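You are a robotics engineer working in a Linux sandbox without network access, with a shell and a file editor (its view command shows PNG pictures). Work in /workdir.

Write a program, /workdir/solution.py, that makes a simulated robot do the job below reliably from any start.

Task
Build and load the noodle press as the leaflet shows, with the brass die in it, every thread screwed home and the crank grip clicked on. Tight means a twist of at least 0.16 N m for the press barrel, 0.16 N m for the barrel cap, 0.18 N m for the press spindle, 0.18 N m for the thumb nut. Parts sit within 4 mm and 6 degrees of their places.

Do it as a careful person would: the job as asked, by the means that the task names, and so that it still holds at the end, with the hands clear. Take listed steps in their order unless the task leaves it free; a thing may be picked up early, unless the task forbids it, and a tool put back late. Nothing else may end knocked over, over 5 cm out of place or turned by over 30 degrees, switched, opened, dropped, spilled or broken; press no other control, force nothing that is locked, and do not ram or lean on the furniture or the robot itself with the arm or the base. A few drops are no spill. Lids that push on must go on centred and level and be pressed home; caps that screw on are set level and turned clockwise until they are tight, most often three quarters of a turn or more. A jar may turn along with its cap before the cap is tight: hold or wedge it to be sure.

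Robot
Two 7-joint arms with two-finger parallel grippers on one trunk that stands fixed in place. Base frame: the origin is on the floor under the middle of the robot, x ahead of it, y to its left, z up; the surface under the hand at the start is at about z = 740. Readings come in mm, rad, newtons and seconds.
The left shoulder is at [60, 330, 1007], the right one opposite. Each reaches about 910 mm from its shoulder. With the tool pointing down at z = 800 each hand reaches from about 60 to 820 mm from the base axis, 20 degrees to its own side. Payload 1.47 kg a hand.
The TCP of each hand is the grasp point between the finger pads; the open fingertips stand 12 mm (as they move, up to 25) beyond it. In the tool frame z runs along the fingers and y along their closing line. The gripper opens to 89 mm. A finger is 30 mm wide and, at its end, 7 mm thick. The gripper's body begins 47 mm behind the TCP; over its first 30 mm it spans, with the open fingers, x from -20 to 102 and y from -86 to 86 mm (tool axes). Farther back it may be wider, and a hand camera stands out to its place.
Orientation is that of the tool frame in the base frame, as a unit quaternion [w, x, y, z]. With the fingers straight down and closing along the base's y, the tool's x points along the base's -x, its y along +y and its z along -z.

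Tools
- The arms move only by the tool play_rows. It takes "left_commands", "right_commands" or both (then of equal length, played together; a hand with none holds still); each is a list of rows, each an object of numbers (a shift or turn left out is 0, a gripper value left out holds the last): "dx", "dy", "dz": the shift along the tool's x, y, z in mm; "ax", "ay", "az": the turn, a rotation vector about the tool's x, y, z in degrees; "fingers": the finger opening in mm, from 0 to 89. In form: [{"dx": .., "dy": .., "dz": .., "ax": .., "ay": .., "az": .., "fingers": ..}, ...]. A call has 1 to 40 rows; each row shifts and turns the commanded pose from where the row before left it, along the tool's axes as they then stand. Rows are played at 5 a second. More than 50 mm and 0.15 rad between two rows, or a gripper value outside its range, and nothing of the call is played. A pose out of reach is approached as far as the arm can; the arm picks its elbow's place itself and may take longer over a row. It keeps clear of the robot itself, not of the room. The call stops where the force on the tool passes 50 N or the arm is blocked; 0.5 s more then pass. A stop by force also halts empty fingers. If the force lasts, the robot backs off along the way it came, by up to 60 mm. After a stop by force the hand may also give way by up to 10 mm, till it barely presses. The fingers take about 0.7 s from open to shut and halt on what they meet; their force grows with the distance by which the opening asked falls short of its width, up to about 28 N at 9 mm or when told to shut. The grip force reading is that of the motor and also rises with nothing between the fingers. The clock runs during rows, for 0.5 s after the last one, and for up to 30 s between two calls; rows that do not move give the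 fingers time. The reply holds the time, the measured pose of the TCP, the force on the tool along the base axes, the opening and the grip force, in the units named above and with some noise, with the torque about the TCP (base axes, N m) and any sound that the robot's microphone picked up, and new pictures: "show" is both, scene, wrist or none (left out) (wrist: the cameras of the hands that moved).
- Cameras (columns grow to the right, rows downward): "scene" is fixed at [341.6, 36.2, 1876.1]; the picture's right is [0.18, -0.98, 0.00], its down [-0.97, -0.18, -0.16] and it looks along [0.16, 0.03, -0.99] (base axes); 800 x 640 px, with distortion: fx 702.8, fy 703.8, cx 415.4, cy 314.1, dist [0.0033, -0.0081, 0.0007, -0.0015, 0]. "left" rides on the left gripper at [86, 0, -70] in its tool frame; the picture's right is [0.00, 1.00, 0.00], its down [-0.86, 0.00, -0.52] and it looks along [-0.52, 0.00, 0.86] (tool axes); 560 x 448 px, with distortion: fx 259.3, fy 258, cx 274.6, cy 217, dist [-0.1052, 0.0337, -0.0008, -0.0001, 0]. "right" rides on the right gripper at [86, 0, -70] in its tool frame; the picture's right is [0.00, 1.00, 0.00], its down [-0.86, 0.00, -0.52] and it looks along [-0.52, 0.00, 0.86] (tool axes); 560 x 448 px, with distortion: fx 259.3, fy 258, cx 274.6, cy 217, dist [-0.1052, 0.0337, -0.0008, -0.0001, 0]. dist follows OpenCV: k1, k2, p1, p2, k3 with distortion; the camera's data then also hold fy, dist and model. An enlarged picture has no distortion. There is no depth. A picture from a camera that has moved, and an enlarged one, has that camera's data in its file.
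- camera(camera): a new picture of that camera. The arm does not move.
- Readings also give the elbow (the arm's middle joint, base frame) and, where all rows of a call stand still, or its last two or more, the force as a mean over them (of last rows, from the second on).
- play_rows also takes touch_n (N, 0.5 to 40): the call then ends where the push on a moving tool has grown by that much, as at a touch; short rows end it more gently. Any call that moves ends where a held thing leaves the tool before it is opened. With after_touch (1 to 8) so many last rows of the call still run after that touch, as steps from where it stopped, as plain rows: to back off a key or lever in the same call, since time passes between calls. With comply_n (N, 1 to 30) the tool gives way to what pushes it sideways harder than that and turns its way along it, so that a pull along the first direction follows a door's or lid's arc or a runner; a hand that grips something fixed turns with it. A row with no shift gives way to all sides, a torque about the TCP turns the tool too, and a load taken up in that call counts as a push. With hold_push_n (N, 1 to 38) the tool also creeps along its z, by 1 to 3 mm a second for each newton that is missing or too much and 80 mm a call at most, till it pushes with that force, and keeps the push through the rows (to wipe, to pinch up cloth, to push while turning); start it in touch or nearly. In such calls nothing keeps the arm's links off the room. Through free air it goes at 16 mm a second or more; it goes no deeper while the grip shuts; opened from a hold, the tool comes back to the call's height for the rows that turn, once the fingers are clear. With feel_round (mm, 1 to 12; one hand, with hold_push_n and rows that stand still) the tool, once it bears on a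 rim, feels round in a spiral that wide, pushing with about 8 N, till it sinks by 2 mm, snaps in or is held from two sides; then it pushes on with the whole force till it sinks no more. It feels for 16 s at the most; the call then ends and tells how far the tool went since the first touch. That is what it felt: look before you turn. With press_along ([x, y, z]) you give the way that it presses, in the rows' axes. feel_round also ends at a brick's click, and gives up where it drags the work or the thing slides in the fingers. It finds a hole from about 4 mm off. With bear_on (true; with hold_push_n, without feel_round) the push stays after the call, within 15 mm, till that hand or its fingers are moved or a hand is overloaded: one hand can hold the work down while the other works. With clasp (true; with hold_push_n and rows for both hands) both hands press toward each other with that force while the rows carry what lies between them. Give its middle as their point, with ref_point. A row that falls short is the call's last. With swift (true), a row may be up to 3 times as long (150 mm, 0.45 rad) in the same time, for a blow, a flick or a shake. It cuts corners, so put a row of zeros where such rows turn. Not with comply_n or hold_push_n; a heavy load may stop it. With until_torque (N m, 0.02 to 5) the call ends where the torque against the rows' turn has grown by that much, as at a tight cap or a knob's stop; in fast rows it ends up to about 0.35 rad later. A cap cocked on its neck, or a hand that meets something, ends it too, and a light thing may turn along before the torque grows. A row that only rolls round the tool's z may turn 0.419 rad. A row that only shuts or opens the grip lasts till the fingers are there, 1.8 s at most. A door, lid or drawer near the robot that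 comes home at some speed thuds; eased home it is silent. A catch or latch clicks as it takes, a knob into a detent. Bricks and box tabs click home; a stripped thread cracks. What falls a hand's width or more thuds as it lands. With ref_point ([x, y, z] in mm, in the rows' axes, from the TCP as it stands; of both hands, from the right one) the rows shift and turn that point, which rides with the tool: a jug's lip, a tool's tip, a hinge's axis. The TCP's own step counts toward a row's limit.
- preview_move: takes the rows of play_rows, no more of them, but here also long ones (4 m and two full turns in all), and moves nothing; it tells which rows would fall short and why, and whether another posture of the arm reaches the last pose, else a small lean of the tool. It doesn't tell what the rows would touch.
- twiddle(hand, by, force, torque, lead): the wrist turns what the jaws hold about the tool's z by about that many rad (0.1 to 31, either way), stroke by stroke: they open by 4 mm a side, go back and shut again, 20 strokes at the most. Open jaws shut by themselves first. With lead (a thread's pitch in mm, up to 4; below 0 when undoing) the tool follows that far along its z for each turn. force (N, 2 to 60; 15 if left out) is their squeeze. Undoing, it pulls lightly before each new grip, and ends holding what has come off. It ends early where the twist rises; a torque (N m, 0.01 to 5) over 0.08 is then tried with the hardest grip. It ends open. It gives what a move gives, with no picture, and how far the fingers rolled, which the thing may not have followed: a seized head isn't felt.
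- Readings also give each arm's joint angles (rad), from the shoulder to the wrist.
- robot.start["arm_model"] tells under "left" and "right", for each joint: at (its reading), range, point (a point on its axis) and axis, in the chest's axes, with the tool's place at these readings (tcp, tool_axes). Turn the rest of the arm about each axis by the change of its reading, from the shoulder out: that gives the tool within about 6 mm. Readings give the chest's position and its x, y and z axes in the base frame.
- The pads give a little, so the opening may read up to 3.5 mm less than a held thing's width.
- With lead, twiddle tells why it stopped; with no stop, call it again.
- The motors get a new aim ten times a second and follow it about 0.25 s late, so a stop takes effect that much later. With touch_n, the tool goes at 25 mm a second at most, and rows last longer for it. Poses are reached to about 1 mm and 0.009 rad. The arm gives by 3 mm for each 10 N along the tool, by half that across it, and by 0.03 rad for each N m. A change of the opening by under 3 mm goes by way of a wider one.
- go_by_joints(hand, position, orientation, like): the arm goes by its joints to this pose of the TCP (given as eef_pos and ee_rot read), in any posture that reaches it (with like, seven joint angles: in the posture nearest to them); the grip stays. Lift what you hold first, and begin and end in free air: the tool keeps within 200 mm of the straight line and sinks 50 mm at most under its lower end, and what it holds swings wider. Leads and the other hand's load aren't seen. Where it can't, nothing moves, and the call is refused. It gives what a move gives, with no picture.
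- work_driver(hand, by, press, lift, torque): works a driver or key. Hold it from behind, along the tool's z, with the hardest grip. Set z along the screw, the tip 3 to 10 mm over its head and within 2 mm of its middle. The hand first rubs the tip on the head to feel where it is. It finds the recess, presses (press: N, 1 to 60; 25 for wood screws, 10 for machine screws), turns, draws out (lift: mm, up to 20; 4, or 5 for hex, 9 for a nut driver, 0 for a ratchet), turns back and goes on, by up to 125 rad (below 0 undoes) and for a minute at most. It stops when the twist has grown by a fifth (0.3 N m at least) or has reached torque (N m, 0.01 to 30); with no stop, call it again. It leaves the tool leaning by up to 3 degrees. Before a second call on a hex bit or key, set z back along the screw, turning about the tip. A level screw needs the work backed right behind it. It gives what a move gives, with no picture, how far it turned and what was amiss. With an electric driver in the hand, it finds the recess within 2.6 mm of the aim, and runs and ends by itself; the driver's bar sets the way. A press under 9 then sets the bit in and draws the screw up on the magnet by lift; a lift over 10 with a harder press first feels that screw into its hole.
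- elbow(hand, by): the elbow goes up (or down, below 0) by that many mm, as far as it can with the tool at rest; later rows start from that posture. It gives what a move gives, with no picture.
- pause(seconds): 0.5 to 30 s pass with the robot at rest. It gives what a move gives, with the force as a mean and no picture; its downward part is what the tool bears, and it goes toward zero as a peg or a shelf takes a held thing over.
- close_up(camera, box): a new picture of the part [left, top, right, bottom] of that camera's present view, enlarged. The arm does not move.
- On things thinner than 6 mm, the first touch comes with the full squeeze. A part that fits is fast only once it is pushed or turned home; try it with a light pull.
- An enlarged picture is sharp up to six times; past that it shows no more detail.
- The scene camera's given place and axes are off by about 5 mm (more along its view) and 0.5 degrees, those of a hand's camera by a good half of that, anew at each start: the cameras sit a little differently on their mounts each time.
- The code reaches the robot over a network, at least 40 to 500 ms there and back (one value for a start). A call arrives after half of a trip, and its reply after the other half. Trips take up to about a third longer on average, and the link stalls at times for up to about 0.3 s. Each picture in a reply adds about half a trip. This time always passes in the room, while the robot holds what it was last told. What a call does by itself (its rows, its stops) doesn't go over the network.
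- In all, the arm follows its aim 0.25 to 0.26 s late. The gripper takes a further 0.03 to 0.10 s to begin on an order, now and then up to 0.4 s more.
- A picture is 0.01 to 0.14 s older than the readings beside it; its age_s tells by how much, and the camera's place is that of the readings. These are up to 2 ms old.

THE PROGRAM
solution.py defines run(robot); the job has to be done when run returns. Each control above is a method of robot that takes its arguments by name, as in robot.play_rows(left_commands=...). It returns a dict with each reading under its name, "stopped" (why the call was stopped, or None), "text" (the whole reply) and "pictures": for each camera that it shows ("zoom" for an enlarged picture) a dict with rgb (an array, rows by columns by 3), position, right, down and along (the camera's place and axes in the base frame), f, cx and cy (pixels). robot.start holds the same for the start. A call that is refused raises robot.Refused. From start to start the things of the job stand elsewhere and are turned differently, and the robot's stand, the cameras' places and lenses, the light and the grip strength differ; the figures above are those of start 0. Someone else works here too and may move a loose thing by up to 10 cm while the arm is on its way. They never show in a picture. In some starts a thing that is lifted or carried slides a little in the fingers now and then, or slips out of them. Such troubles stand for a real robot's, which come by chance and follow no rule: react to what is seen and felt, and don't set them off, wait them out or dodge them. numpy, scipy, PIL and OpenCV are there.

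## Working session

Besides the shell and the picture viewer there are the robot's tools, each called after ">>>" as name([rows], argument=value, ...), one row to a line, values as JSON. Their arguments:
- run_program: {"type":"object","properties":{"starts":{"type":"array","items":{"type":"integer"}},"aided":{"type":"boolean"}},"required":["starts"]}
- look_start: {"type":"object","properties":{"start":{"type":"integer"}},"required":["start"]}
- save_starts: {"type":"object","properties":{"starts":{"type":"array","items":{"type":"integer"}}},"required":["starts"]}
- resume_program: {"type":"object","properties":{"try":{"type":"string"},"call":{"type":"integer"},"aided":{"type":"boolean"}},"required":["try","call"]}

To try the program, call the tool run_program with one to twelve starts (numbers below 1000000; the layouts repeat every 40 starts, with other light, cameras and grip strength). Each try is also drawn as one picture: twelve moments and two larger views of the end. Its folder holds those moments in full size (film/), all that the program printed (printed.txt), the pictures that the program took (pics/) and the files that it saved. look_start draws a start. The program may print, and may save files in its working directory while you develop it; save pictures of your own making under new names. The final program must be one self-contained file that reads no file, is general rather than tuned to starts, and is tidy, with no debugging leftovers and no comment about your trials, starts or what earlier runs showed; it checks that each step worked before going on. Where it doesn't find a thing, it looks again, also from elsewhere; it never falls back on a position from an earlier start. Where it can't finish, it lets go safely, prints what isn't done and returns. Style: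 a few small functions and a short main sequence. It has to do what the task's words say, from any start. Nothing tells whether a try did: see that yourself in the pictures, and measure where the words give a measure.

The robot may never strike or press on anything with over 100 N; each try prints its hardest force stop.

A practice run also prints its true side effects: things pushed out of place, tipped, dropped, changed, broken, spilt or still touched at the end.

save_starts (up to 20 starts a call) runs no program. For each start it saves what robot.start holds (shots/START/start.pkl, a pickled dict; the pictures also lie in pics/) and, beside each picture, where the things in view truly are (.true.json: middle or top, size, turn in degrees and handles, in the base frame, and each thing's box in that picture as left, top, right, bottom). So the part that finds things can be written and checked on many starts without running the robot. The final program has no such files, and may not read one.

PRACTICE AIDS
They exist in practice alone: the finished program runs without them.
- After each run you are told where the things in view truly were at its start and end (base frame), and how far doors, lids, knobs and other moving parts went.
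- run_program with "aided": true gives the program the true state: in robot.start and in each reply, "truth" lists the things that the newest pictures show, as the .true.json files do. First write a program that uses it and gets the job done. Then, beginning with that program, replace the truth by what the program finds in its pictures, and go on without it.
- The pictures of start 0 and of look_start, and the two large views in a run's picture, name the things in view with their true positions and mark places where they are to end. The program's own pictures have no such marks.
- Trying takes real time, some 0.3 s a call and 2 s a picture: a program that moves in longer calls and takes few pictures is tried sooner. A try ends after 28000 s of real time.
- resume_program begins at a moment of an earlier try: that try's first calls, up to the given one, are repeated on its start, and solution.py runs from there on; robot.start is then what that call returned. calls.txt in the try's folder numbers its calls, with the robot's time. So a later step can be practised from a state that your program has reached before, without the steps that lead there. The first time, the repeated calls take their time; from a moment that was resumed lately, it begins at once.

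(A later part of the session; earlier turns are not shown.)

```bash
cd /workdir; cat src/c_vision.py src/d_arm.py
```

```text
# ---------------------------------------------------------------- seeing

def first(items):
    return items[0]


def round_brush(radius):
    return cv2.getStructuringElement(cv2.MORPH_ELLIPSE, (2 * radius + 1,) * 2)


def table_colour(picture):
    rgb = picture["rgb"][::3, ::3].reshape(-1, 3) + 4.0
    return np.median(rgb[(rgb[:, 1] > np.maximum(rgb[:, 0], 40)) & (rgb[:, 1] > 1.1 * rgb[:, 2])], 0)


def sort_colours(rgb, table):
    """Masks by colour name, and the brightness; both are judged against the table's colour."""
    red, light, blue = np.moveaxis(np.log((np.maximum(rgb, 0) + 4) / table), -1, 0)
    red, blue = red - light, blue - light
    black = (light < -1.05) & (red < 0.4)
    grey = (red > -0.03) & (red < 0.28) & (red + blue > 0.12) & ~black
    brass = (blue < -0.5) & (red > 0.1) & (red < 0.3 - 0.12 * blue) & ~black
    scarlet = red > 0.7 - 0.15 * blue
    masks = dict(
        table=(abs(red) < 0.08) & (blue > -0.6) & (blue < 0.12) & ~grey & ~black,
        wood=(red > 0.35) & (blue < -0.2) & ~brass & ~scarlet,
        beech=(red > 0.25) & (red < 0.58) & (blue < -0.15) & (light > -0.45) & ~brass,
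        blue=(blue > 0.2) & (red < 0.05), green=(red < -0.25) & (blue < 0),
        grey=grey, black=black, steel=grey | black, brass=brass, red=scarlet)
    return masks, np.float32(np.nan_to_num(light))


class View:
    """A picture with its camera's pose, which `mount` corrects; the shape `screen` hides a part of it."""

    def __init__(self, picture, mount=np.eye(4), screen=(), table=None):
        self.picture, self.screen = picture, screen
        self.table = table_colour(picture) if table is None else table
        self.given = frame(picture["position"])
        self.given[:3, :3] = np.transpose([picture[k] for k in ("right", "down", "along")])
        self.pose = self.given @ mount

    def pixels(self, points):
        lens = self.picture
        local = apply(np.linalg.inv(self.pose), points)
        depth = np.maximum(local[..., 2], 0.5 * length(local[..., :2]) + 1e-6)
        x, y = local[..., 0] / depth, local[..., 1] / depth
        k1, k2, p1, p2, k3 = lens.get("dist", np.zeros(5))
        r2 = x * x + y * y
        scale = 1 + r2 * (k1 + r2 * (k2 + r2 * k3))
        u = x * scale + 2 * p1 * x * y + p2 * (r2 + 2 * x * x)
        v = y * scale + 2 * p2 * x * y + p1 * (r2 + 2 * y * y)
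        return np.stack([lens["f"] * u + lens["cx"], lens.get("fy", lens["f"]) * v + lens["cy"]], -1)

    def paint(self, shape, project=None, size=None):
        """A picture of the shape's piece numbers; -1 is the background."""
        canvas = np.full(size or self.picture["rgb"].shape[:2], -1, np.int16)
        distance = [length(points.mean(0) - self.pose[:3, 3]) for _, points in shape]
        for i in np.argsort(distance)[::-1]:
            corners = np.clip((project or self.pixels)(shape[i][1]), -3000, 3000)
            cv2.fillConvexPoly(canvas, cv2.convexHull(np.int32(corners * 16)), int(i), shift=4)
        return canvas

    def covered(self):
        return cv2.dilate(np.uint8(self.paint(self.screen) >= 0), round_brush(int(self.picture["f"] / 100))) > 0

    def edges(self, shape):
        """Points on the pieces' visible outlines, their normals, and the colours inside and outside."""
        pieces, found = self.paint(shape), []
        for i, (_, corners) in enumerate(shape):
            hull = cv2.convexHull(np.float32(self.pixels(corners)), returnPoints=False)[:, 0]
            loop = corners[np.append(hull, hull[0])]
            run = np.append(0, np.cumsum(length(np.diff(self.pixels(loop), axis=0))))
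            steps = np.linspace(0, run[-1], max(12, int(run[-1] / 4)), endpoint=False)
            points = np.transpose([np.interp(steps, run, axis) for axis in loop.T])
            spots = self.pixels(points)
            normals = (np.roll(spots, -1, 0) - np.roll(spots, 1, 0))[:, ::-1] * (1, -1)
            normals /= length(normals)[:, None] + 1e-9
            inside, outside = (map_coordinates(pieces, (spots + by * normals).T[::-1], order=0, cval=-1)
                               for by in (-1.5, 2.5))
            shown = (inside == i) & ~map_coordinates(self.covered, spots.T[::-1], order=0)
            found.append([values[shown] for values in (points, normals, inside, outside)])
        points, normals, inside, outside = map(np.concatenate, zip(*found))
        names = np.array([colour for colour, _ in shape] + [""])
        return points, normals, names[inside], names[outside]

    def evidence(self, points, normals, inside, outside, reach):
        """Along each normal: offsets in pixels, and how clear an edge of the right colours lies at each."""
        offsets = np.arange(-2 * reach, 2 * reach + 1) / 2
        where = np.float32(self.pixels(points)[:, None] + offsets[:, None] * normals[:, None])
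        smooth = cv2.GaussianBlur(np.float32(self.picture["rgb"]), (0, 0), 0.7)
        lines = cv2.remap(smooth, where, None, cv2.INTER_CUBIC, borderMode=cv2.BORDER_REPLICATE)
        slope = length(gaussian_filter1d(lines, 1.5, axis=1, order=1))
        peaks = (slope > np.roll(slope, 1, 1)) & (slope >= np.roll(slope, -1, 1))
        peaks = peaks * slope ** 2 / (slope ** 2 + 2.0 ** 2)
        for colour, mask in sort_colours(lines, self.table)[0].items():
            inner, outer = (inside == colour)[:, None], (outside == colour)[:, None]
            agrees = (np.roll(mask, 5, 1) == inner) & (np.roll(mask, -5, 1) == outer)
            peaks = np.where((inner | outer) & ~agrees, 0.4 * peaks, peaks)
        return offsets, peaks

    def refine(self, shape, pose, spans, pivot=None):
        """Fits the shape's outlines to the picture's edges: (share of them found, pose).

        `spans` tells how far it may shift along and turn about the axes of the frame `pivot`."""
        pivot = frame(pose[:3, 3]) if pivot is None else pivot
        free = np.diag(np.array(spans, float))[np.flatnonzero(spans)]
        count = min(41, int(5000 ** (1 / len(free))) | 1)
        trials = np.array(list(itertools.product(np.linspace(-1, 1, count), repeat=len(free))))

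        def motion(amounts):
            return pivot @ twist(amounts @ free) @ np.linalg.inv(pivot)

        for coarse in (True, False):
            points, normals, *colours = self.edges(moved(shape, pose))
            if len(points) < 10:
                return 0.0, pose
            scale = self.picture["f"] / length(points - self.pose[:3, 3]).mean()
            shifts = [self.pixels(apply(motion(0.1 * unit), points)) - self.pixels(points) for unit in np.eye(len(free))]
            slopes = 10 * (shifts * normals).sum(-1).T
            offsets, edges = self.evidence(points, normals, *colours, int(abs(slopes).sum(1).max() + scale + 5))
            amounts = np.zeros(len(free))
            if coarse:
                blurred = gaussian_filter1d(edges, max(2, 0.8 * scale, 2 * abs(slopes).max() / count), axis=1)
                cells = np.int32(2 * (trials @ slopes.T - offsets[0]) + 0.5)
                amounts = trials[blurred[np.arange(len(points)), cells].sum(1).argmax()]
            for width in np.maximum(0.8, scale * np.repeat([0.6, 0.4], 5)):
                pull = edges * np.exp(-0.5 * ((offsets - (slopes @ amounts)[:, None]) / width) ** 2)
                weights, aims = pull.max(1), pull @ offsets / (pull.sum(1) + 1e-9)
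                stiffness = (slopes.T * weights) @ slopes + 10 * width ** 2 * np.eye(len(free))
                amounts = np.linalg.solve(stiffness, (slopes.T * weights) @ aims)
            pose = motion(amounts) @ pose
        return weights.mean(), pose


class Plan:
    """A view redrawn as a map of the table and sorted into colours."""
    AREA, CELL = np.array([[180, -690], [1080, 690]]), 1.5

    def __init__(self, view):
        self.view = view
        cells = np.meshgrid(*[np.arange(*span, self.CELL) for span in self.AREA.T])
        where = np.float32(view.pixels(np.dstack([*cells, np.full_like(cells[0], TABLE)])))
        rgb = np.where(view.covered[..., None], np.nan, np.float32(view.picture["rgb"]))
        rgb = cv2.remap(rgb, where, None, cv2.INTER_LINEAR, borderValue=(np.nan,) * 3)
        masks, light = sort_colours(rgb, view.table)
        self.colours = {name: np.uint8(mask) for name, mask in masks.items()}
        small, white = round_brush(2), masks["grey"] & (light > 0)
        inside = cv2.erode(cv2.morphologyEx(self.colours["grey"], cv2.MORPH_CLOSE, small), small)
        marked = cv2.dilate((cv2.morphologyEx(light, cv2.MORPH_BLACKHAT, small) > 0.16) & inside, round_brush(6))
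        self.colours.update(
            slotted=marked & (white | inside), plain=white & (1 - marked), seen=np.uint8(rgb[..., 0] >= 0),
            ground=np.uint8(masks["table"] | masks["wood"] & ~masks["beech"] | masks["green"]),
            hole=np.uint8(light < cv2.GaussianBlur(light, (0, 0), 6) - 0.15))

    def cells(self, points):
        """Where these points appear in the map."""
        eye = self.view.pose[:3, 3]
        rays = points - eye
        places = eye[:2] + rays[..., :2] * (eye[2] - TABLE) / np.maximum(-rays[..., 2:], 20)
        return (places - self.AREA[0]) / self.CELL

    def slide(self, shape, pose, reach):
        """Slides the shape by up to `reach` to where its colours match best: (score up to 1, pose)."""
        shape = moved(shape, pose)
        corners, eye = points_of(shape), self.view.pose[2, 3]
        gain = (eye - TABLE) / max(eye - corners[:, 2].mean(), 20) / self.CELL
        outline, margin = self.cells(corners), int(reach * gain)
        low = outline.min(0).astype(int) - 6
        size = outline.max(0).astype(int) + 7 - low
        if size.max() > 400:
            return 0.0, pose
        pieces = self.view.paint(shape, lambda points: self.cells(points) - low, tuple(size[::-1]))
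        body = np.uint8(pieces >= 0)
        border = cv2.dilate(body, round_brush(5)) - cv2.dilate(body, round_brush(1))
        masks = {}
        for i, (colour, _) in enumerate(shape):
            if colour in self.colours and (pieces == i).any():
                masks[colour] = masks.get(colour, False) | (pieces == i)

        def share(colour, mask):
            window = cv2.warpAffine(self.colours[colour], np.c_[np.eye(2), margin - low], tuple(size + 2 * margin))
            return cv2.matchTemplate(window, np.uint8(mask), cv2.TM_CCORR) / mask.sum()

        weights = {colour: mask.sum() ** 0.5 for colour, mask in masks.items()}
        score = sum(weight * share(colour, masks[colour]) for colour, weight in weights.items())
        score = score / (sum(weights.values()) + 1e-9) * (0.3 + 0.7 * share("table" if "wood" in masks else "ground", border))
        _, best, _, cell = cv2.minMaxLoc(score)
        return best, frame((*(np.array(cell) - margin) / gain, 0)) @ pose

    def search(self, shape, rests, tile=90):
        """The best matches of a shape on the table; `rests` are its possible poses at x = y = 0."""
        main = next(colour for colour, _ in shape if colour in self.colours)
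        window = (int(1.5 * tile / self.CELL),) * 2
        likely = np.minimum(cv2.boxFilter(self.colours[main], cv2.CV_32F, window, normalize=False) / 50,
                            cv2.boxFilter(self.colours["ground"], cv2.CV_32F, window) / 0.25)
        found = []
        for spot in itertools.product(*[np.arange(low + tile / 2, high, tile) for low, high in self.AREA.T]):
            poses = [frame((*spot, 0)) @ rest for rest in rests]
            middle = self.cells(apply(poses[0], points_of(shape).mean(0)))
            if map_coordinates(likely, middle[::-1, None], order=0)[0] > 1:
                found.append(max((self.slide(shape, pose, 0.6 * tile) for pose in poses), key=first))
        found = sorted(found, key=first, reverse=True)[:6]
        for turn in (8, 3) if len(rests) > 1 else (0, 0):
            found = [max((self.slide(shape, turned(pose, by), 12) for by in {-turn, 0, turn}), key=first)
                     for _, pose in found]
        return found

    def blocked(self, known):
        """The cells where something large, other than the known shape, hides the table."""
        table = self.colours["table"] | (self.view.paint(known, self.cells, self.colours["table"].shape) >= 0)
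        other = 1 - cv2.morphologyEx(table, cv2.MORPH_OPEN, round_brush(6))
        large = cv2.morphologyEx(other, cv2.MORPH_OPEN, np.ones((53, 53), np.uint8))
        for _ in range(30):
            large = cv2.dilate(large, None) & other
        return large


# ---------------------------------------------------------------- the arms
# A stance is the vector (x, y, z, yaw, tilt, lean) of a tool. With all angles 0 its fingers point
# down and its camera lies toward +x; tilt turns it about the closing line and lifts the camera.

def tools(stances):
    """The tool poses of one or many stances."""
    flat = np.reshape(stances, (-1, 6))
    poses = np.tile(np.eye(4), (len(flat), 1, 1))
    poses[:, :3, :3] = Rotation.from_euler("ZYX", flat[:, 3:] * (1, -1, 1) + (0, 0, 180), degrees=True).as_matrix()
    poses[:, :3, 3] = flat[:, :3]
    return poses.reshape(*np.shape(stances)[:-1], 4, 4)


def stance_of(tool):
    yaw, pitch, roll = Rotation.from_matrix(tool[:3, :3]).as_euler("ZYX", degrees=True)
    return np.append(tool[:3, 3], (yaw, -pitch, wrap(roll - 180)))


def holding(point, place, angles):
    """The stance with these angles that brings a point of the tool to a place."""
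    return np.append(place - apply(tools((0, 0, 0, *angles)), point), angles)


def raised(stance, height):
    return stance + (0, 0, height, 0, 0, 0)


def between(start, goal, step, turn=7.0):
    """Evenly spaced stances from just after `start` up to `goal`."""
    way = goal - start
    count = int(max(length(way[:3]) / step, length(way[3:]) / turn)) + 1
    return np.linspace(start, goal, count + 1)[1:]


def row(start, goal, share=1.0):
    """The row that leads from one tool pose to another, or that share of it."""
    step = np.linalg.inv(start) @ goal
    amounts = np.append(step[:3, 3], Rotation.from_matrix(step[:3, :3]).as_rotvec(degrees=True))
    return dict(zip(("dx", "dy", "dz", "ax", "ay", "az"), (share * amounts).tolist()))


def fingertip(opening):
    """How far the fingertips stand beyond the TCP."""
    return np.sqrt(55 ** 2 - (opening / 2 - 9) ** 2) - 29.7


def hand_shape(opening):
    """Blocks that enclose the hand, in the tool's frame."""
    tip, inner = fingertip(opening), opening / 2
    shape = (block("hand", (-29, 29), (-54, 54), (-44, -75)) + block("hand", (-40, 40), (-54, 54), (-75, -150))
             + block("hand", (-64, -35), (-22, 22), (-77, -125)) + block("hand", (40, 114), (-22, 22), (-64, -140))
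             + block("hand", (-48, 48), (-48, 48), (-150, -290)))
    for side in (-1, 1):
        shape += block("hand", (-15, 15), (side * inner, side * (inner + 7)), (tip, tip - 14))
        shape += block("hand", (-15, 15), (side * inner, side * (inner + 13)), (tip - 14, tip - 40))
        links = [(inner, tip - 40), (0, -50), (inner + 16, tip - 38), (min(inner + 60, 95), tip - 78)]
        shape += [("hand", np.array([(x, side * y, z) for x in (-18, 18) for y, z in links]))]
    return shape


@functools.cache
def hand_points(opening):
    """Points that cover the hand's surface."""
    found = []
    for _, corners in hand_shape(opening):
        box = corners.reshape(2, 2, 2, 3)
        counts = [int(length(np.diff(box, axis=i)).max() / gap) + 2 for i, gap in enumerate((11, 11, 22))]
        grid = zoom(box, (*np.divide(counts, 2), 1), order=1)
        skin = np.ones(counts, bool)
        skin[1:-1, 1:-1, 1:-1] = False
        found.append(grid[skin])
    return np.vstack(found)


class Arm:
    def __init__(self, robot, side):
        start = robot.start
        self.robot, self.side, self.sign = robot, side, 1 if side == "left" else -1
        self.shoulder = np.add(start["chest position"], start["arm_model"][side]["point"][0])
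        self.parking = np.array([250, 560 * self.sign, 1080, 100 * self.sign, 0, 0], float)
        self.mount = np.eye(4)      # the correction of its camera's pose
        self.stand = None           # the stand's pose as this arm measures it
        self.load = None            # its hold on a part
        self.heard = ""             # the replies since this was last cleared
        self.note(start, anew=True)
        self.whole = View(start["pictures"][side])
        self.camera = np.linalg.inv(self.tool) @ self.whole.given

    def note(self, reply, anew=False):
        """Takes in the readings; `anew` if the commanded pose has become the measured one."""
        self.opening, self.elbow = reply[self.side + "_opening"], reply[self.side + "_elbow"]
        self.tool = frame(reply[self.side + "_eef_pos"])
        self.tool[:3, :3] = Rotation.from_quat(np.roll(reply[self.side + "_ee_rot"], -1)).as_matrix()
        if anew:
            self.stance = stance_of(self.tool)
            wrist = self.bearing(self.stance) + self.sign * np.degrees(reply[self.side + "_joint angles"][6])
            self.stance[3] = wrist + wrap(self.stance[3] - wrist)

    def bearing(self, places):
        return heading((places[..., :3] - self.shoulder).T)

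    def unwound(self, stance):
        """The same stance with its yaw in the wrist's range."""
        bearing = self.bearing(stance)
        return np.array([*stance[:3], bearing + wrap(stance[3] - bearing), *stance[4:]])

    def wrists(self, stances):
        """The two centres of the wrist: on the tool's axis, and at the end of the forearm."""
        poses = tools(stances)
        along = poses[:, :3, 2]
        outer = poses[:, :3, 3] - 247 * along
        across = np.cross(along, np.cross(outer - self.shoulder, along))
        return outer, outer - 76 * across / length(across)[:, None]

    def strain(self, stances):
        """How near these stances come to the arm's limits; over 1 is out of reach."""
        outer, inner = self.wrists(stances)
        span = length(inner - self.shoulder)
        roll = np.arccos(np.clip(((outer - inner) * tools(stances)[:, :3, 0]).sum(1) / 76, -1, 1))
        wound = np.maximum(np.degrees(roll), abs(stances[:, 3] - self.bearing(stances)))
        return max(span.max() / 641, 230 / span.min(), wound.max() / 150)

    def body(self, stances, opening, load=NOTHING):
        """Points on the hand, its load and the forearm's underside, at all these stances."""
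        poses = tools(stances)
        hand = np.vstack([hand_points(round(opening)), load]) @ poses[:, :3, :3].mT + poses[:, None, :3, 3]
        outer, inner = self.wrists(stances)
        span = length(inner - self.shoulder)[:, None]
        ahead = (inner - self.shoulder) / span
        aside = np.cross(UP, ahead) / length(ahead[:, :2])[:, None]
        foot = (span ** 2 + 297 ** 2 - 351 ** 2) / (2 * span)
        elbow = self.shoulder + foot * ahead + np.sqrt(np.maximum(297 ** 2 - foot ** 2, 0)) * np.cross(ahead, aside)
        spine = np.vstack([np.linspace(elbow, inner, 16), np.linspace(inner, outer, 4)]) - 60 * UP
        forearm = spine + np.linspace(-80, 80, 9)[:, None, None, None] * aside
        return np.vstack([hand.reshape(-1, 3), forearm.reshape(-1, 3)])

    def play(self, rows, **options):
        """Plays rows; tells whether a touch that was asked for ended them."""
        reply = self.robot.play_rows(**{self.side + "_commands": rows}, **options)
        self.note(reply)
        self.heard += reply["text"]
        if reply["stopped"] or "hold_push_n" in options:
            self.note(self.robot.play_rows(**{self.side + "_commands": [{}]}), anew=True)
        if self.load and ("left the tool" in reply["text"] or self.opening < 1):
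            name, self.load = self.load.name, None
            raise Trouble(f"the {name} slipped out of the fingers")
        if reply["stopped"] and not options:
            raise Trouble(f"the {self.side} arm was stopped: {reply['stopped']}")
        return bool(reply["stopped"])

    def move(self, *goals, step=40.0, **options):
        """Goes through the stances in straight legs; tells whether a touch ended it."""
        path = [self.stance]
        for goal in goals:
            path += [*between(path[-1], goal, step), goal]
        poses = tools(np.array(path))
        rows = [row(a, b) for a, b in zip(poses, poses[1:])]
        for start in range(0, len(rows), 40):
            if self.play(rows[start:start + 40], **options):
                return True
        self.stance = path[-1]
        if length(self.tool[:3, 3] - self.stance[:3]) > 15:
            raise Trouble(f"the {self.side} arm fell short")
        return False

    def settle(self, goal, point=(0, 0, 0), tolerance=0.4, step=10.0):
        """Goes to a stance nearby and corrects until this point of the tool is in its place."""
        self.move(goal, step=step)
        for _ in range(6):
            miss = apply(tools(goal), point) - apply(self.tool, point)
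            if length(miss * (1, 1, 0.5)) < tolerance:
                break
            self.play([row(self.tool, tools(goal), 0.7), {}])

    def fingers(self, opening):
        self.play([{"fingers": float(min(opening, 89))}])

    def view(self, around=None):
        """A new picture of the hand's camera: whole, or enlarged about some points."""
        if around is None:
            picture = self.robot.camera(camera=self.side)["pictures"][self.side]
        else:
            self.whole.pose = self.tool @ self.camera @ self.mount
            spots, limit = self.whole.pixels(around), np.array(self.whole.picture["rgb"].shape[1::-1])
            size = limit * np.clip((np.ptp(spots, axis=0) / limit).max() + 0.1, 0.2, 1)
            corner = np.clip((spots.min(0) + spots.max(0) - size) / 2, 0, limit - size)
            box = [int(value) for value in (*corner, *(corner + size))]
            picture = self.robot.close_up(camera=self.side, box=box)["pictures"]["zoom"]
        shape = hand_shape(self.opening)
        return View(picture, self.mount, moved(shape[:1] + shape[5:], self.tool), self.whole.table)

    def shape(self):
        """Pieces that enclose the whole arm."""
        joints = [self.shoulder, self.elbow, apply(self.tool, (0, 0, -250))]
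        rings = [ring(90, z, x, y) for x, y, z in joints]
        return moved(hand_shape(self.opening), self.tool) + [("arm", np.vstack(rings[i:i + 2])) for i in (0, 1)]
```

```bash
cd /workdir; cat src/e_plan.py src/f_bench.py
```

```text
# ---------------------------------------------------------------- finding room

TRAVEL_GAP = 16                 # the room kept on the way
GAPS = (12, 8, 5, 2)            # the room that is tried for beside the hand at work
SLACK = 12                      # by how much the fingers are opened wider than a part


class Relief:
    """A height map of a shape and of `walls`, which are heights in the cells of a Plan."""
    CORNER, SIZE, CELL = np.array([0, -900]), (900, 620), 2.0

    def __init__(self, shape, walls, target=()):
        onto = np.c_[np.eye(2) * Plan.CELL, Plan.AREA[0] - self.CORNER] / self.CELL
        heights = np.maximum(self.drawn(shape), cv2.warpAffine(walls, onto, self.SIZE[::-1], flags=cv2.INTER_NEAREST))
        own = self.drawn(target)
        self.maps = {gap: np.maximum(cv2.dilate(heights, round_brush(round(gap / self.CELL))), own) for gap in GAPS}
        brush = round_brush(round(TRAVEL_GAP / self.CELL))
        self.maps[TRAVEL_GAP] = cv2.dilate(heights, brush) + TRAVEL_GAP

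    @classmethod
    def drawn(cls, shape):
        heights = np.full(cls.SIZE, TABLE, np.float32)
        for _, points in sorted(shape, key=lambda piece: piece[1][:, 2].max()):
            hull = cv2.convexHull(np.int32(np.round((points[:, :2] - cls.CORNER) / cls.CELL)))
            cv2.fillConvexPoly(heights, hull, float(points[:, 2].max()))
        return heights

    def clear(self, points, gap=TRAVEL_GAP):
        columns, rows = np.int32((points[:, :2] - self.CORNER) / self.CELL + 0.5).T
        below = self.maps[gap][np.clip(rows, 0, self.SIZE[0] - 1), np.clip(columns, 0, self.SIZE[1] - 1)]
        return bool((points[:, 2] > below).all())


@dataclass
class Approach:
    """A stance at work, the stance above it from which the arm may travel, and how poor they are."""
    cost: float
    arm: Arm
    stance: np.ndarray
    hover: np.ndarray


def cost(option):
    return option.cost


def approach(arm, relief, stance, openings, least, load=NOTHING):
    """Rates going straight down to a stance, from at least `least` above it; None if it can't be done."""
    stance = arm.unwound(stance)
    if arm.strain(np.array([stance, raised(stance, least)])) > 1:
        return None
    if not relief.clear(arm.body(stance[None], min(openings)), GAPS[-1]):
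        return None
    hovers = (raised(stance, least + extra) for extra in (0, 20, 40, 70, 100, 140, 190))
    hover = next((h for h in hovers if relief.clear(arm.body(h[None], max(openings), load))), None)
    if hover is None or arm.strain(hover[None]) > 1:
        return None
    points = arm.body(between(hover, stance, 25), max(openings))
    gap = next((gap for gap in GAPS if relief.clear(points, gap)), None)
    if gap is None:
        return None
    return Approach(60 / gap + 0.4 * abs(stance[4]) + 0.03 * (hover[2] - stance[2])
                    + 0.03 * abs(stance[3] - arm.bearing(stance)) + 40 * max(0, arm.strain(hover[None]) - 0.9),
                    arm, stance, hover)


def route(arm, relief, goal, opening, load=NOTHING, start=None):
    """The shortest chain of straight legs to the goal that is free and in reach; None if there is none."""
    start = arm.stance if start is None else start
    stops = [start, goal]
    for end, height, inward in itertools.product((start, goal), (0, 50, 120, 200, 300), (0, 0.25)):
        stop = raised(end, height)
        stop[:2] += inward * (arm.shoulder[:2] - end[:2])
        stops.append(stop)
    for bearing, distance, z in itertools.product((-40, -10, 25), (380, 500), (950, 1120)):
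        place = apply(frame(arm.shoulder, bearing * arm.sign), (distance, 0, 0))
        stops.append(np.array([*place[:2], z, *(start[3:] + goal[3:]) / 2]))

    def effort(a, b):
        return max(length((stops[a] - stops[b])[:3]), 4 * length((stops[a] - stops[b])[3:])) + 60 * (a != b)

    def free(a, b):
        way = between(stops[a], stops[b], 22)
        if a == 0 and not length((stops[b] - start)[[0, 1, 3, 4, 5]]):
            way = way[-1:]      # straight up is always a way out
        return arm.strain(way) <= max(1, arm.strain(start[None])) and all(
            relief.clear(arm.body(part, opening, load)) for part in np.array_split(way, len(way) // 8 + 1))

    queue, reached = [(0.0, 0.0, [0])], set()
    while queue:
        _, spent, path = heapq.heappop(queue)
        if path[-1] in reached or len(path) > 1 and not free(*path[-2:]):
            continue
        if path[-1] == 1:
            return [stops[i] for i in path[1:]]
        reached.add(path[-1])
        for i in set(range(len(stops))) - reached:
            total = spent + effort(path[-1], i)
            heapq.heappush(queue, (total + effort(i, 1), total, path + [i]))
    return None


# ---------------------------------------------------------------- knowing the table

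FAR = 740                       # the leaflet and the starch stand beyond this x
SURE = {"stand": 0.55, "rack": 0.55, "press crank": 0.55, "catch bowl": 0.6, "press barrel": 0.6}


def rests(name):
    """The ways in which a thing may rest on the table, as poses at x = y = 0."""
    yaws = {"stand": (-8, 0, 8), "rack": range(0, 360, 15), "press crank": range(0, 360, 15)}.get(name, (0,))
    return [frame((0, 0, BOARD if name == "stand" else TABLE), yaw) for yaw in yaws]


def footprint(name, pose):
    return cv2.convexHull(np.float32(apply(pose, points_of(SHAPES[name]))[:, :2]))


def collide(one, other):
    """Whether two footprints share much of their room."""
    return cv2.intersectConvexConvex(one, other)[0] > 0.3 * min(cv2.contourArea(one), cv2.contourArea(other))


class Bench:
    """The arms, and where everything on the table is."""

    def __init__(self, robot):
        self.robot, self.arms = robot, [Arm(robot, side) for side in ("left", "right")]
        self.poses = {}
        self.fitted = []            # the parts that are in their places
        self.racked = set(IN_RACK)  # the parts that still stand in the rack
        x, y = np.meshgrid(*[np.arange(*span, Plan.CELL) for span in Plan.AREA.T])
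        self.walls = np.uint8(x > FAR)              # where something tall may stand
        self.slopes = np.where(y > -200, 2.2, 100)  # the leaflet, on the left, leans back

    def shape(self, names):
        return [piece for name in names if name in self.poses for piece in moved(SHAPES[name], self.poses[name])]

    def looks(self, name):
        """A thing's shape, with what stands in it."""
        inside = self.racked if name == "rack" else ()
        return SHAPES[name] + [piece for part in inside for piece in moved(SHAPES[part], IN_RACK[part]) if piece[1][:, 2].max() > 30]

    def relief(self, target=None):
        """The height map of the table, in which a hand may come close to the target, or reach into the bowl."""
        walls = cv2.dilate(self.walls, round_brush(5))
        walls = np.float32(walls * np.minimum(TABLE + self.slopes * Plan.CELL * np.cumsum(walls, axis=1), 1020))
        return Relief(self.shape(set(self.poses) - {target}), walls, self.shape({target} - {BOWL}))

    def travel(self, arm, goal):
        """Takes an arm to a stance by a free way, with the other arm parked."""
        for other in self.arms:
            if other is not arm:
                self.park(other)
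        way = route(arm, self.relief(), arm.unwound(goal), arm.opening, arm.load.points() if arm.load else NOTHING)
        if way is None:
            raise Trouble(f"the {arm.side} arm has no free way")
        arm.move(*way)

    def park(self, arm):
        if length(arm.stance - arm.parking) > 10:
            self.travel(arm, arm.parking)

    def overviews(self):
        """Views of the table: first the fixed camera's, then those of the hands from several sides."""
        screen = self.shape(self.fitted)
        picture = self.robot.camera(camera="scene")["pictures"]["scene"]
        yield View(picture, screen=screen + [piece for arm in self.arms for piece in arm.shape()])
        for x, y, z, yaw in ((250, 560, 1080, 100), (470, 380, 1120, -125), (480, 170, 1130, 0)):
            for arm in self.arms:
                self.travel(arm, np.array([x, y * arm.sign, z, yaw * arm.sign, 0, 0]))
                view = arm.view()
                view.screen = view.screen + screen
                yield view

    def survey(self):
        """Finds every loose thing anew, from as many views as it takes."""
        for arm in self.arms:
            self.park(arm)
        fixed = {name: self.poses[name] for name in self.poses if name in ["stand"] + self.fitted}
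        wanted = [name for name in SHAPES if name not in fixed and name not in self.racked]
        sightings = []
        for view in self.overviews():
            plan = Plan(view)
            for name in wanted:
                sightings += [(score, name, pose) for score, pose in plan.search(self.looks(name), rests(name))]
            poses, doubt = dict(fixed), False
            for score, name, pose in sorted(sightings, key=first, reverse=True):
                taken = any(collide(footprint(name, pose), footprint(*thing)) for thing in poses.items())
                if score > 0.45 and name not in poses and not taken:
                    poses[name], doubt = pose, doubt or score < SURE.get(name, 0.7)
            self.poses.update(poses)
            if "rack" in poses:
                self.poses.update({name: poses["rack"] @ IN_RACK[name] for name in self.racked})
            self.walls &= plan.blocked(self.shape(self.poses))
            if set(wanted) <= set(poses) and not doubt:
                return
        if not set(wanted) <= set(self.poses):
            raise Trouble("not found: " + ", ".join(set(wanted) - set(self.poses)))

    def update(self, view):
        """Corrects the places of the loose things that a view shows well."""
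        plan = Plan(view)
        for name in set(self.poses) - {"stand", *self.fitted, *self.racked}:
            score, pose = plan.slide(self.looks(name), self.poses[name], 22)
            if score > SURE.get(name, 0.7) - 0.15:
                self.poses[name] = pose
        self.poses.update({name: self.poses["rack"] @ IN_RACK[name] for name in self.racked})

    def calibrate(self, arm):
        """Works out the hand camera's true pose and the stand's from several views of the stand's screws."""
        stand, sightings = self.poses["stand"], []
        for turn, *point in ((-125, -30, 70, 230), (-60, -20, -70, 170), (0, -40, 0, 230), (60, -20, 70, 170), (125, -30, -70, 230)):
            stance = holding(point, stand[:3, 3], (arm.bearing(stand[:3, 3]) + turn, 0, 0))
            while arm.strain(stance[None]) > 0.96:
                stance[:2] += 0.03 * (arm.shoulder[:2] - stance[:2])
            self.travel(arm, stance)
            arm.play([{}])
            view = arm.view()
            plan = Plan(view)
            _, board = plan.slide(SHAPES["stand"], stand, 25)
            for screw in SCREWS:
                score, rough = plan.slide(screw, board, 12)
                quality, pose = view.refine(screw, rough, (2, 2, 0, 0, 0, 0))
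                if score > 0.2 and quality > 0.5:
                    middle = points_of(screw).mean(0)
                    sightings.append((view, middle, view.pixels(apply(pose, middle))))

        def misses(guess):
            found = [guess[:6] * np.repeat([0.02, 0.2], 3)]
            for view, middle, pixel in sightings:
                view.pose, place = view.given @ twist(guess[:6]), apply(stand @ frame((*guess[6:8], 0), guess[8]), middle)
                found.append((view.pixels(place) - pixel) * length(place - view.pose[:3, 3]) / view.picture["f"])
            return np.concatenate(found)

        fit = least_squares(misses, np.zeros(9), loss="soft_l1", f_scale=0.3)
        if len(sightings) < 9 or np.median(abs(fit.fun)) > 0.5:
            raise Trouble(f"the {arm.side} camera did not see the stand well")
        arm.mount = twist(fit.x[:6])
        arm.stand = self.poses["stand"] = stand @ frame((*fit.x[6:8], 0), fit.x[8])
```

```bash
cd /workdir; cat src/g_grasp.py; cat dev/shim.py dev/x2.py dev/build.sh dev/logs.py
```

```text
# ---------------------------------------------------------------- choosing grasps

ALL_ROUND = range(0, 360, 15)
ENTRY = frame((-105, 0, 16))    # from here the bowl is carried in under the bridge


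@dataclass
class Hold:
    """A way to hold a part: its pose in the tool's frame, and its width between the fingers."""
    name: str
    pose: np.ndarray
    width: float

    def points(self):
        return apply(self.pose, points_of(SHAPES[self.name])[::4])

    def stance(self, pose):
        """The stance that has the part at this pose."""
        return stance_of(pose @ np.linalg.inv(self.pose))


def pinches(name, place, width, yaws):
    """Holds on an upright round piece of a part, with the fingertips down to `place`."""
    for tilt, yaw in itertools.product((0, 15, -15, 30, 45), yaws):
        back = np.clip(0.3 * tilt, -8, 8)
        rise = (15 - abs(back)) * np.sin(np.radians(abs(tilt)))
        stance = holding((-back, 0, fingertip(width)), place + rise * UP, (yaw, tilt, 0))
        yield Hold(name, np.linalg.inv(tools(stance)), width)


def holds(name, any_end=False):
    """The ways to hold a part; with `any_end` the crank may also be taken by its pin."""
    step = STEPS[name]
    if name == BOWL:
        rim = [holding((0, 0, 1), (-51.5, 0, 46), angles) for angles in ((-90, 0, 13), (90, 0, -13))]
        return [Hold(name, np.linalg.inv(tools(stance)), step.width) for stance in rim]
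    found = list(pinches(name, step.bite * UP, step.width, (0, 180) if name == CRANK else (0,)))
    if name == CRANK and any_end:
        found += pinches(name, PIN[:3, 3] + 6 * UP, 8, range(0, 360, 30))
    return found


def best_approach(arm, relief, hold, pose, turns=ALL_ROUND, lift=0.0):
    """The best approach that has a held part at a pose, or at that pose turned about its own axis.

    It starts at least `lift` above, and with the fingertips well over the part's top."""
    openings, load = (hold.width + 4, hold.width + SLACK), hold.points()
    top, options = apply(pose, points_of(SHAPES[hold.name]))[:, 2].max(), []
    for turn in turns:
        stance = hold.stance(pose @ frame(yaw=turn))
        tips = apply(tools(stance), list(itertools.product((-15, 15), (-15, 15), [fingertip(hold.width)])))
        options.append(approach(arm, relief, stance, openings, max(lift, top + 19 - tips[:, 2].min()), load))
    return min(filter(None, options), key=cost, default=None)


def turns_of(name):
    """The turns about its own axis that leave a part as it is."""
    return (0,) if name == CRANK else ALL_ROUND


def seat(bench, arm, name, height):
    """A part's pose over its place, with its foot at a height over the board."""
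    if name == GRIP:
        return frame((*(bench.poses[CRANK] @ PIN)[:2, 3], BOARD + height))
    return arm.stand @ frame((0, STEPS[name].aside, height), -90 if name == CRANK else 0)


def place_approach(bench, arm, relief, hold, spot=None):
    """The approach to a part's place on the press, or else to a spot on the table."""
    step = STEPS[hold.name]
    if spot is not None:
        return best_approach(arm, relief, hold, spot)
    if hold.name == BOWL:
        entry = arm.stand @ ENTRY
        free = relief.clear(apply(entry, np.vstack([ring(radius, 0) for radius in (10, 25, 40)])), GAPS[0])
        return best_approach(arm, relief, hold, entry, (0,)) if free else None
    pose = seat(bench, arm, hold.name, step.rest + 2)
    return best_approach(arm, relief, hold, pose, turns_of(hold.name), step.rim - step.rest + 15)


def choose(bench, name, spot=None):
    """The best (approach, hold) for taking a part such that it can then be put down; None if there is none."""
    relief, options = bench.relief(name), []
    for hold, arm in itertools.product(holds(name, spot is not None), bench.arms):
        pick = best_approach(arm, relief, hold, bench.poses[name], turns_of(name))
        place = pick and place_approach(bench, arm, relief, hold, spot)
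        if place:
            options.append((pick.cost + place.cost, pick, hold))
    return min(options, key=first)[1:] if options else None


def spare_spots(bench, name):
    """Free spots on the table for a part, the roomiest and handiest first."""
    taken = bench.shape(set(bench.poses) - {name})
    if BOWL not in bench.fitted:
        taken += moved(block("", (-280, 0), (-70, 70), (0, 1)), bench.poses["stand"])
    room = Relief.CELL * cv2.distanceTransform(np.uint8(Relief.drawn(taken) == TABLE), cv2.DIST_L2, 5)
    radius, spots = length(points_of(SHAPES[name])[:, :2]).max(), []
    for x, y in itertools.product(range(280, 660, 30), range(-450, 451, 30)):
        column, line = np.int32(((x, y) - Relief.CORNER) / Relief.CELL)
        spare = room[line, column] - radius
        if spare > 15:
            spots.append((min(spare, 70) - 0.1 * np.hypot(x - 380, y), frame((x, y, TABLE))))
    return [spot for _, spot in sorted(spots, key=first, reverse=True)[:40:4]]


def in_the_way(bench, name):
    """The parts that must be set aside so that this one can be fitted in its turn; it may be itself."""
    order, future = list(STEPS), copy.copy(bench)
    future.poses = dict(bench.poses)
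    for done in order[:order.index(name)]:
        if done not in bench.fitted:
            future.poses[done] = seat(future, bench.arms[0], done, STEPS[done].seat)
    poses = future.poses

    def works(without):
        future.poses = {thing: poses[thing] for thing in poses if thing not in without}
        return choose(future, name) is not None

    others = set(order[order.index(name) + 1:]) - {"press spindle"}
    if works(()):
        return []
    if not works(others):
        return [name]
    for other in sorted(others):
        if works(others - {other}):
            others.remove(other)
    return sorted(others)




# ================================================================ DEV SHIM
import pickle, time, traceback
np.set_printoptions(precision=2, suppress=True, linewidth=200)
LOG = []
TRUTH = {}
NOW = [0.0]
class Proxy:
    def __init__(self, robot):
        self._r = robot; self.start = robot.start; self.Refused = robot.Refused; self.n = 0
        self._truth(robot.start)
    def _truth(self, r):
        for t in r.get('truth', []) or []:
            TRUTH[t['name']] = t
    def __getattr__(self, name):
        f = getattr(self._r, name)
        def call(**k):
            r = f(**k); self.n += 1
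            self._truth(r); NOW[0] = r.get('time', NOW[0])
            if name not in ('camera', 'close_up'):
                extra = [l for l in r['text'].split('\n') if l and not l.startswith(('left', 'right', 'time', 'chest', 'truth'))]
                if extra:
                    side = 'left' if 'left_commands' in k or k.get('hand') == 'left' else 'right'
                    print(f'   [{self.n} t{NOW[0]:.0f}]', name, {a: b for a, b in k.items() if 'commands' not in a}, r[side + '_eef_pos'], r[side + '_ft_force'], r[side + '_opening'], [e[:200] for e in extra])
            return r
        return call
_View_init = View.__init__
def _init(self, picture, *a, **k):
    _View_init(self, picture, *a, **k)
    LOG.append(dict(view=self, t=NOW[0], truth=dict(TRUTH), by=[f.name for f in traceback.extract_stack()[-6:-1]]))
View.__init__ = _init
def dump(extra=None):
    out = []
    for l in LOG:
        v = l['view']
        out.append({**{k: x for k, x in l.items() if k != 'view'}, 'picture': v.picture, 'mount': np.linalg.inv(v.given) @ v.pose,
                    'screen': v.screen, 'table': v.table})
    pickle.dump(dict(views=out, extra=extra), open('log.pkl', 'wb'))
def tstr(name):
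    t = TRUTH.get(name)
    return t and f"T{t['centre']} yaw{t['yaw']} tilt{t['tilt']} z{t['foot_top_z']}"
_refine = View.refine
def refine(self, shape, pose, spans, pivot=None):
    q, found = _refine(self, shape, pose, spans, pivot)
    by = [f.name for f in traceback.extract_stack()[:-1]]
    if 'calibrate' not in by:
        name = next((n for n in SHAPES if SHAPES[n] is shape), CRANK)
        LOG[-1].update(name=name, shape=shape, pose=pose, spans=spans, pivot=pivot, found=found, q=q)
        pv = frame(pose[:3, 3]) if pivot is None else frame(pose[:3, 3]) @ frame(-pivot[:3, 3]) @ pivot
        ch = np.array(list(row(pv, found @ np.linalg.inv(pose) @ pv).values()))
        print(f' see#{len(LOG)-1} t{NOW[0]:.0f} {by[-2]} {name} q{q:.2f} at {found[:3, 3]} yaw{heading(found[:3, 0]):.0f} change {ch}', tstr(name))
    return q, found
View.refine = refine
def traced(f):
    def g(*a, **k):
        arm = next((x for x in a if isinstance(x, Arm)), None)
        print(f'{f.__name__} t{NOW[0]:.0f} r{time.time() - T0:.0f} #{ROBOT[0].n}', [x for x in a if isinstance(x, str)], arm and (arm.side, arm.stance))
        r = f(*a, **k)
        if f.__name__ == 'insert': print('  inserted', r, apply(arm.tool, arm.load.pose[:3, 3]), 'aim', a[1][:3, 3])
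        if f.__name__ == 'take': print('  took', r.side, r.stance, r.opening)
        return r
    return g
T0 = time.time(); ROBOT = []
for _n in ('take', 'put', 'insert', 'screw', 'push_bowl', 'recover', 'click', 'set_aside'):
    if _n in globals(): globals()[_n] = traced(globals()[_n])
def run(robot):
    robot = Proxy(robot); ROBOT.append(robot); bench = Bench(robot)
    try: job(bench)
    except Exception: traceback.print_exc(file=__import__('sys').stdout)
    for a in bench.arms: print(a.side, a.stand[:3, 3], heading(a.stand[:3, 0]))
    dump(bench.poses)
#!/bin/bash
# build.sh [extra files]: concatenates src/*.py into dev/core.py and solution.py (+ extras)
cd /workdir; cat src/[a-z]_*.py > dev/core.py; cat dev/core.py "$@" > solution.py
from core import *
import pickle,glob
from mont import mont
np.set_printoptions(precision=2,suppress=True,linewidth=200)
def load(tag):
    d=pickle.load(open(glob.glob(f'/workdir/runs/{tag}/log.pkl')[0],'rb'))
    for l in d['views']: l['v']=View(l['picture'],l['mount'],l['screen'],l['table'])
    return d['views'],d['extra']
def draw(v,shapes,z=1,im=None,col=(255,0,255)):
    if im is None:
        im=v.picture['rgb'].copy(); im[v.covered]//=2
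        im=cv2.resize(im,None,fx=z,fy=z,interpolation=cv2.INTER_CUBIC)
    for sh in shapes:
        p,n,*_=v.edges(sh)
        for u in (v.pixels(p)+.5)*z-.5: cv2.circle(im,tuple(np.int32(u*16)),10,col,-1,cv2.LINE_AA,4)
    return im
```

```bash
cd /workdir; cat src/h_work.py
```

```text
# ---------------------------------------------------------------- the work

def measure(arm, name, pose, spans, pivot=None, shape=None):
    """Fits a part to a close-up of where it is thought to be; None if it isn't seen there."""
    shape = shape or SHAPES[name]
    quality, found = arm.view(apply(pose, points_of(shape))).refine(shape, pose, spans, pivot)
    return found if quality > 0.2 else None


def take(bench, name, spot=None):
    """Picks a part up in a way that suits its place, or that spot on the table; returns the arm."""
    for first_look in (True, False):
        choice = choose(bench, name, spot)
        if choice is None:
            raise Trouble(f"the {name} is out of the hands' reach")
        pick, hold = choice
        arm = pick.arm
        arm.fingers(hold.width + SLACK)
        bench.travel(arm, pick.hover)
        if first_look:
            arm.play([{}])
            bench.update(arm.view())
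    arm.settle(pick.hover, tolerance=1)
    pose = measure(arm, name, bench.poses[name], (5, 5, 0, 0, 0, 6 * (name == CRANK)))
    if pose is None:
        raise Trouble(f"the {name} is not where it was")
    stance = arm.unwound(stance_of(pose @ np.linalg.inv(bench.poses[name]) @ tools(pick.stance)))
    bench.poses[name] = pose
    reach_down(arm, stance, hold)
    arm.fingers(0)
    if abs(arm.opening - hold.width) > 4:
        arm.fingers(hold.width + SLACK)
        raise Trouble(f"the fingers missed the {name}")
    slip = list(row(arm.tool, tools(stance)).values()) * np.array([1, 0, 1, 0, 1, 0])
    arm.load = Hold(name, twist(slip) @ hold.pose, hold.width)
    del bench.poses[name]
    bench.racked.discard(name)
    arm.move(raised(stance, 10), step=4)
    arm.move(raised(stance, pick.hover[2] - stance[2]), step=20)
    return arm


def reach_down(arm, stance, hold):
    """Lowers the open fingers round a part."""
    arm.settle(raised(stance, arm.stance[2] - stance[2]), tolerance=0.8)
    if arm.move(raised(stance, 2), step=4, touch_n=5):
        raise Trouble(f"the fingers met something beside the {hold.name}")
    arm.settle(stance, (0, 0, fingertip(hold.width)))


def check_load(arm):
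    """Looks at how the part lies in the fingers now."""
    hold = arm.load
    pose = measure(arm, hold.name, arm.tool @ hold.pose, (7, 0, 7, 0, 10, 0), arm.tool @ frame((0, 0, 15)))
    if pose is not None:
        change = list(row(arm.tool @ hold.pose, pose).values())
        if length(change[:3]) > 2.5 or length(change[3:]) > 4:
            hold.pose = np.linalg.inv(arm.tool) @ pose


def lower(arm, depth):
    """Lowers the load slowly, by this much or until it bears on something."""
    return arm.move(raised(arm.stance, -depth), step=1, touch_n=4)


def insert(arm, pose, rim):
    """Lowers the load into a place whose mouth is `rim` above the pose."""
    foot = arm.load.pose[:3, 3]
    arm.settle(raised(arm.unwound(arm.load.stance(pose)), rim + 3), foot)
    lower(arm, rim + 4.5)
    if apply(arm.tool, foot)[2] - pose[2, 3] > 2.5:
        down = (-arm.tool[2, :3]).tolist()
        arm.play([{}] * 3, hold_push_n=8, feel_round=4, press_along=down)
        lower(arm, apply(arm.tool, foot)[2] - pose[2, 3] + 1.5)
    return apply(arm.tool, foot)[2] - pose[2, 3] < 2.5


def let_go(bench, arm):
    hold, arm.load = arm.load, None
    bench.poses[hold.name] = arm.tool @ hold.pose
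    arm.fingers(hold.width + (SLACK - 2))


def put(bench, arm, spot=None):
    """Carries the load to its place, or to a spot on the table, and lets it go there."""
    name, step = arm.load.name, STEPS[arm.load.name]
    place = place_approach(bench, arm, bench.relief(), arm.load, spot)
    if place is None:
        raise Trouble(f"the {name} can't be put down as it is held")
    pose = tools(place.stance) @ arm.load.pose
    bench.travel(arm, place.hover)
    if spot is None and name == GRIP:
        arm.settle(place.hover, tolerance=1)
        crank = bench.poses[CRANK]
        found = measure(arm, CRANK, crank, (1, 1, 0, 0, 0, 8), shape=SHAPES[CRANK][-5:])
        bench.poses[CRANK] = crank if found is None else found
        pose[:2, 3] = seat(bench, arm, name, 0)[:2, 3]
    for _ in range(3):
        arm.settle(place.hover, tolerance=1)
        check_load(arm)
        if spot is None and name == BOWL:
            return slide_in(bench, arm, pose)
        if insert(arm, pose, 2) if spot is not None else insert(arm, frame(-2 * UP) @ pose, step.rim - step.rest):
            break
    else:
        raise Trouble(f"the {name} does not go in")
    if spot is None and name == GRIP:
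        click(arm)
    let_go(bench, arm)
    if spot is None:
        bench.poses[name] = seat(bench, arm, name, step.rest if step.lead else step.seat)
        bench.fitted.append(name)
    if spot is not None or not step.lead or abs(place.stance[4]) > 3:
        arm.move(raised(arm.stance, 10), step=5)
        arm.move(place.hover, step=15)


def slide_in(bench, arm, entry):
    """Sets the bowl down under the bridge, as far in as the hand goes."""
    foot = arm.load.pose[:3, 3]
    inner = arm.stand @ frame((-25, 0, 0))
    stance = arm.unwound(arm.load.stance(entry))
    arm.settle(stance, foot)
    stance = arm.unwound(arm.load.stance(frame(16 * UP) @ inner))
    if arm.move(stance, step=4, touch_n=4):
        raise Trouble("the bowl met something on its way in")
    arm.settle(raised(stance, -10), foot)
    lower(arm, 12)
    let_go(bench, arm)
    bench.poses[BOWL] = inner
    bench.fitted.append(BOWL)
    arm.move(stance_of_near(arm, arm.tool @ frame((0, 0, -45))), step=5)


def stance_of_near(arm, tool):
    return arm.unwound(stance_of(tool))


def push_bowl(bench, arm):
    """Pushes the bowl with the shut fingers until it meets the stop pins."""
    tip, lean = (0, 0, fingertip(0)), 30 * np.sign(arm.stance[5])
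    angles = (arm.stance[3], 0, lean)
    start, end = (holding(tip, apply(arm.stand, (x, 0, 26)), angles) for x in (-95, -50))
    arm.fingers(0)
    arm.move(raised(start, 45), step=15)
    arm.settle(start)
    met = arm.move(end, step=1.2, touch_n=2.5)
    reached = apply(np.linalg.inv(arm.stand) @ arm.tool, tip)
    arm.move(start, raised(start, 100), step=15)
    bench.poses[BOWL] = arm.stand
    if not met or abs(reached[0] + 58) > 4:
        print("BOWL", reached)


def screw(bench, arm, name):
    """Turns a part that rests at the start of its thread until it is tight."""
    step, hold = STEPS[name], holds(name)[0]
    if arm.stance[2] > tools(hold.stance(bench.poses[name]))[2, 3] + 10:
        relief = bench.relief(name)
        options = [best_approach(other, relief, hold, seat(bench, other, name, step.rest + 2)) for other in bench.arms]
        grasp = min(filter(None, options), key=cost)
        arm = grasp.arm
        arm.fingers(hold.width + SLACK)
        bench.travel(arm, grasp.hover)
        reach_down(arm, raised(grasp.stance, -2), hold)
    for _ in range(6):
        reply = bench.robot.twiddle(hand=arm.side, by=30, lead=step.lead, force=20, torque=step.torque)
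        arm.note(reply, anew=True)
        if reply["stopped"]:
            break
    bench.poses[name] = seat(bench, arm, name, step.seat)
    top = points_of(bench.shape([name]))[:, 2].max()
    arm.move(raised(arm.stance, top + 19 + fingertip(hold.width) - arm.stance[2]), step=10)
    if "torque asked" not in (reply["stopped"] or ""):
        raise Trouble(f"the {name} did not get tight")
    return arm


def click(arm):
    """Presses the grip home and tries it with a light pull."""
    arm.play([{}] * 8, hold_push_n=12, press_along=(-arm.tool[2, :3]).tolist())
    return arm.move(raised(arm.stance, 8), step=1, touch_n=14)


def set_aside(bench, name):
    spot = next((spot for spot in spare_spots(bench, name) if choose(bench, name, spot)), None)
    if spot is None:
        raise Trouble(f"the {name} can't be set aside")
    put(bench, take(bench, name, spot), spot)


def fit(bench, name):
    step = STEPS[name]
    for other in in_the_way(bench, name):
        set_aside(bench, other)
    arm = take(bench, name)
    put(bench, arm)
    if name == BOWL:
        push_bowl(bench, arm)
    if step.lead:
        arm = screw(bench, arm, name)
    arm.play([{}])
    measure(arm, name, bench.poses[name], (0, 0, 8, 0, 0, 0))
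    if name == "thumb nut":
        found = measure(arm, CRANK, bench.poses[CRANK], (0, 0, 0, 0, 0, 35))
        bench.poses[CRANK] = bench.poses[CRANK] if found is None else found


def recover(bench):
    for arm in bench.arms:
        if arm.load:
            relief = bench.relief()
            spot = next(spot for spot in spare_spots(bench, arm.load.name) if place_approach(bench, arm, relief, arm.load, spot))
            put(bench, arm, spot)
    bench.survey()


def persist(bench, action, *arguments, tries=4):
    for _ in range(tries):
        try:
            return action(*arguments)
        except Trouble as trouble:
            print(f"Looking again: {trouble}.")
            recover(bench)
    raise Trouble("gave up")


def job(bench):
    for arm in bench.arms:
        arm.move(arm.parking)
    bench.survey()
    for arm in bench.arms:
        bench.calibrate(arm)
    for name in STEPS:
        if name == "press barrel":
            for later in list(STEPS)[5:]:
                persist(bench, lambda: [set_aside(bench, other) for other in in_the_way(bench, later)])
        persist(bench, fit, bench, name)
    for arm in bench.arms:
        bench.park(arm)
```

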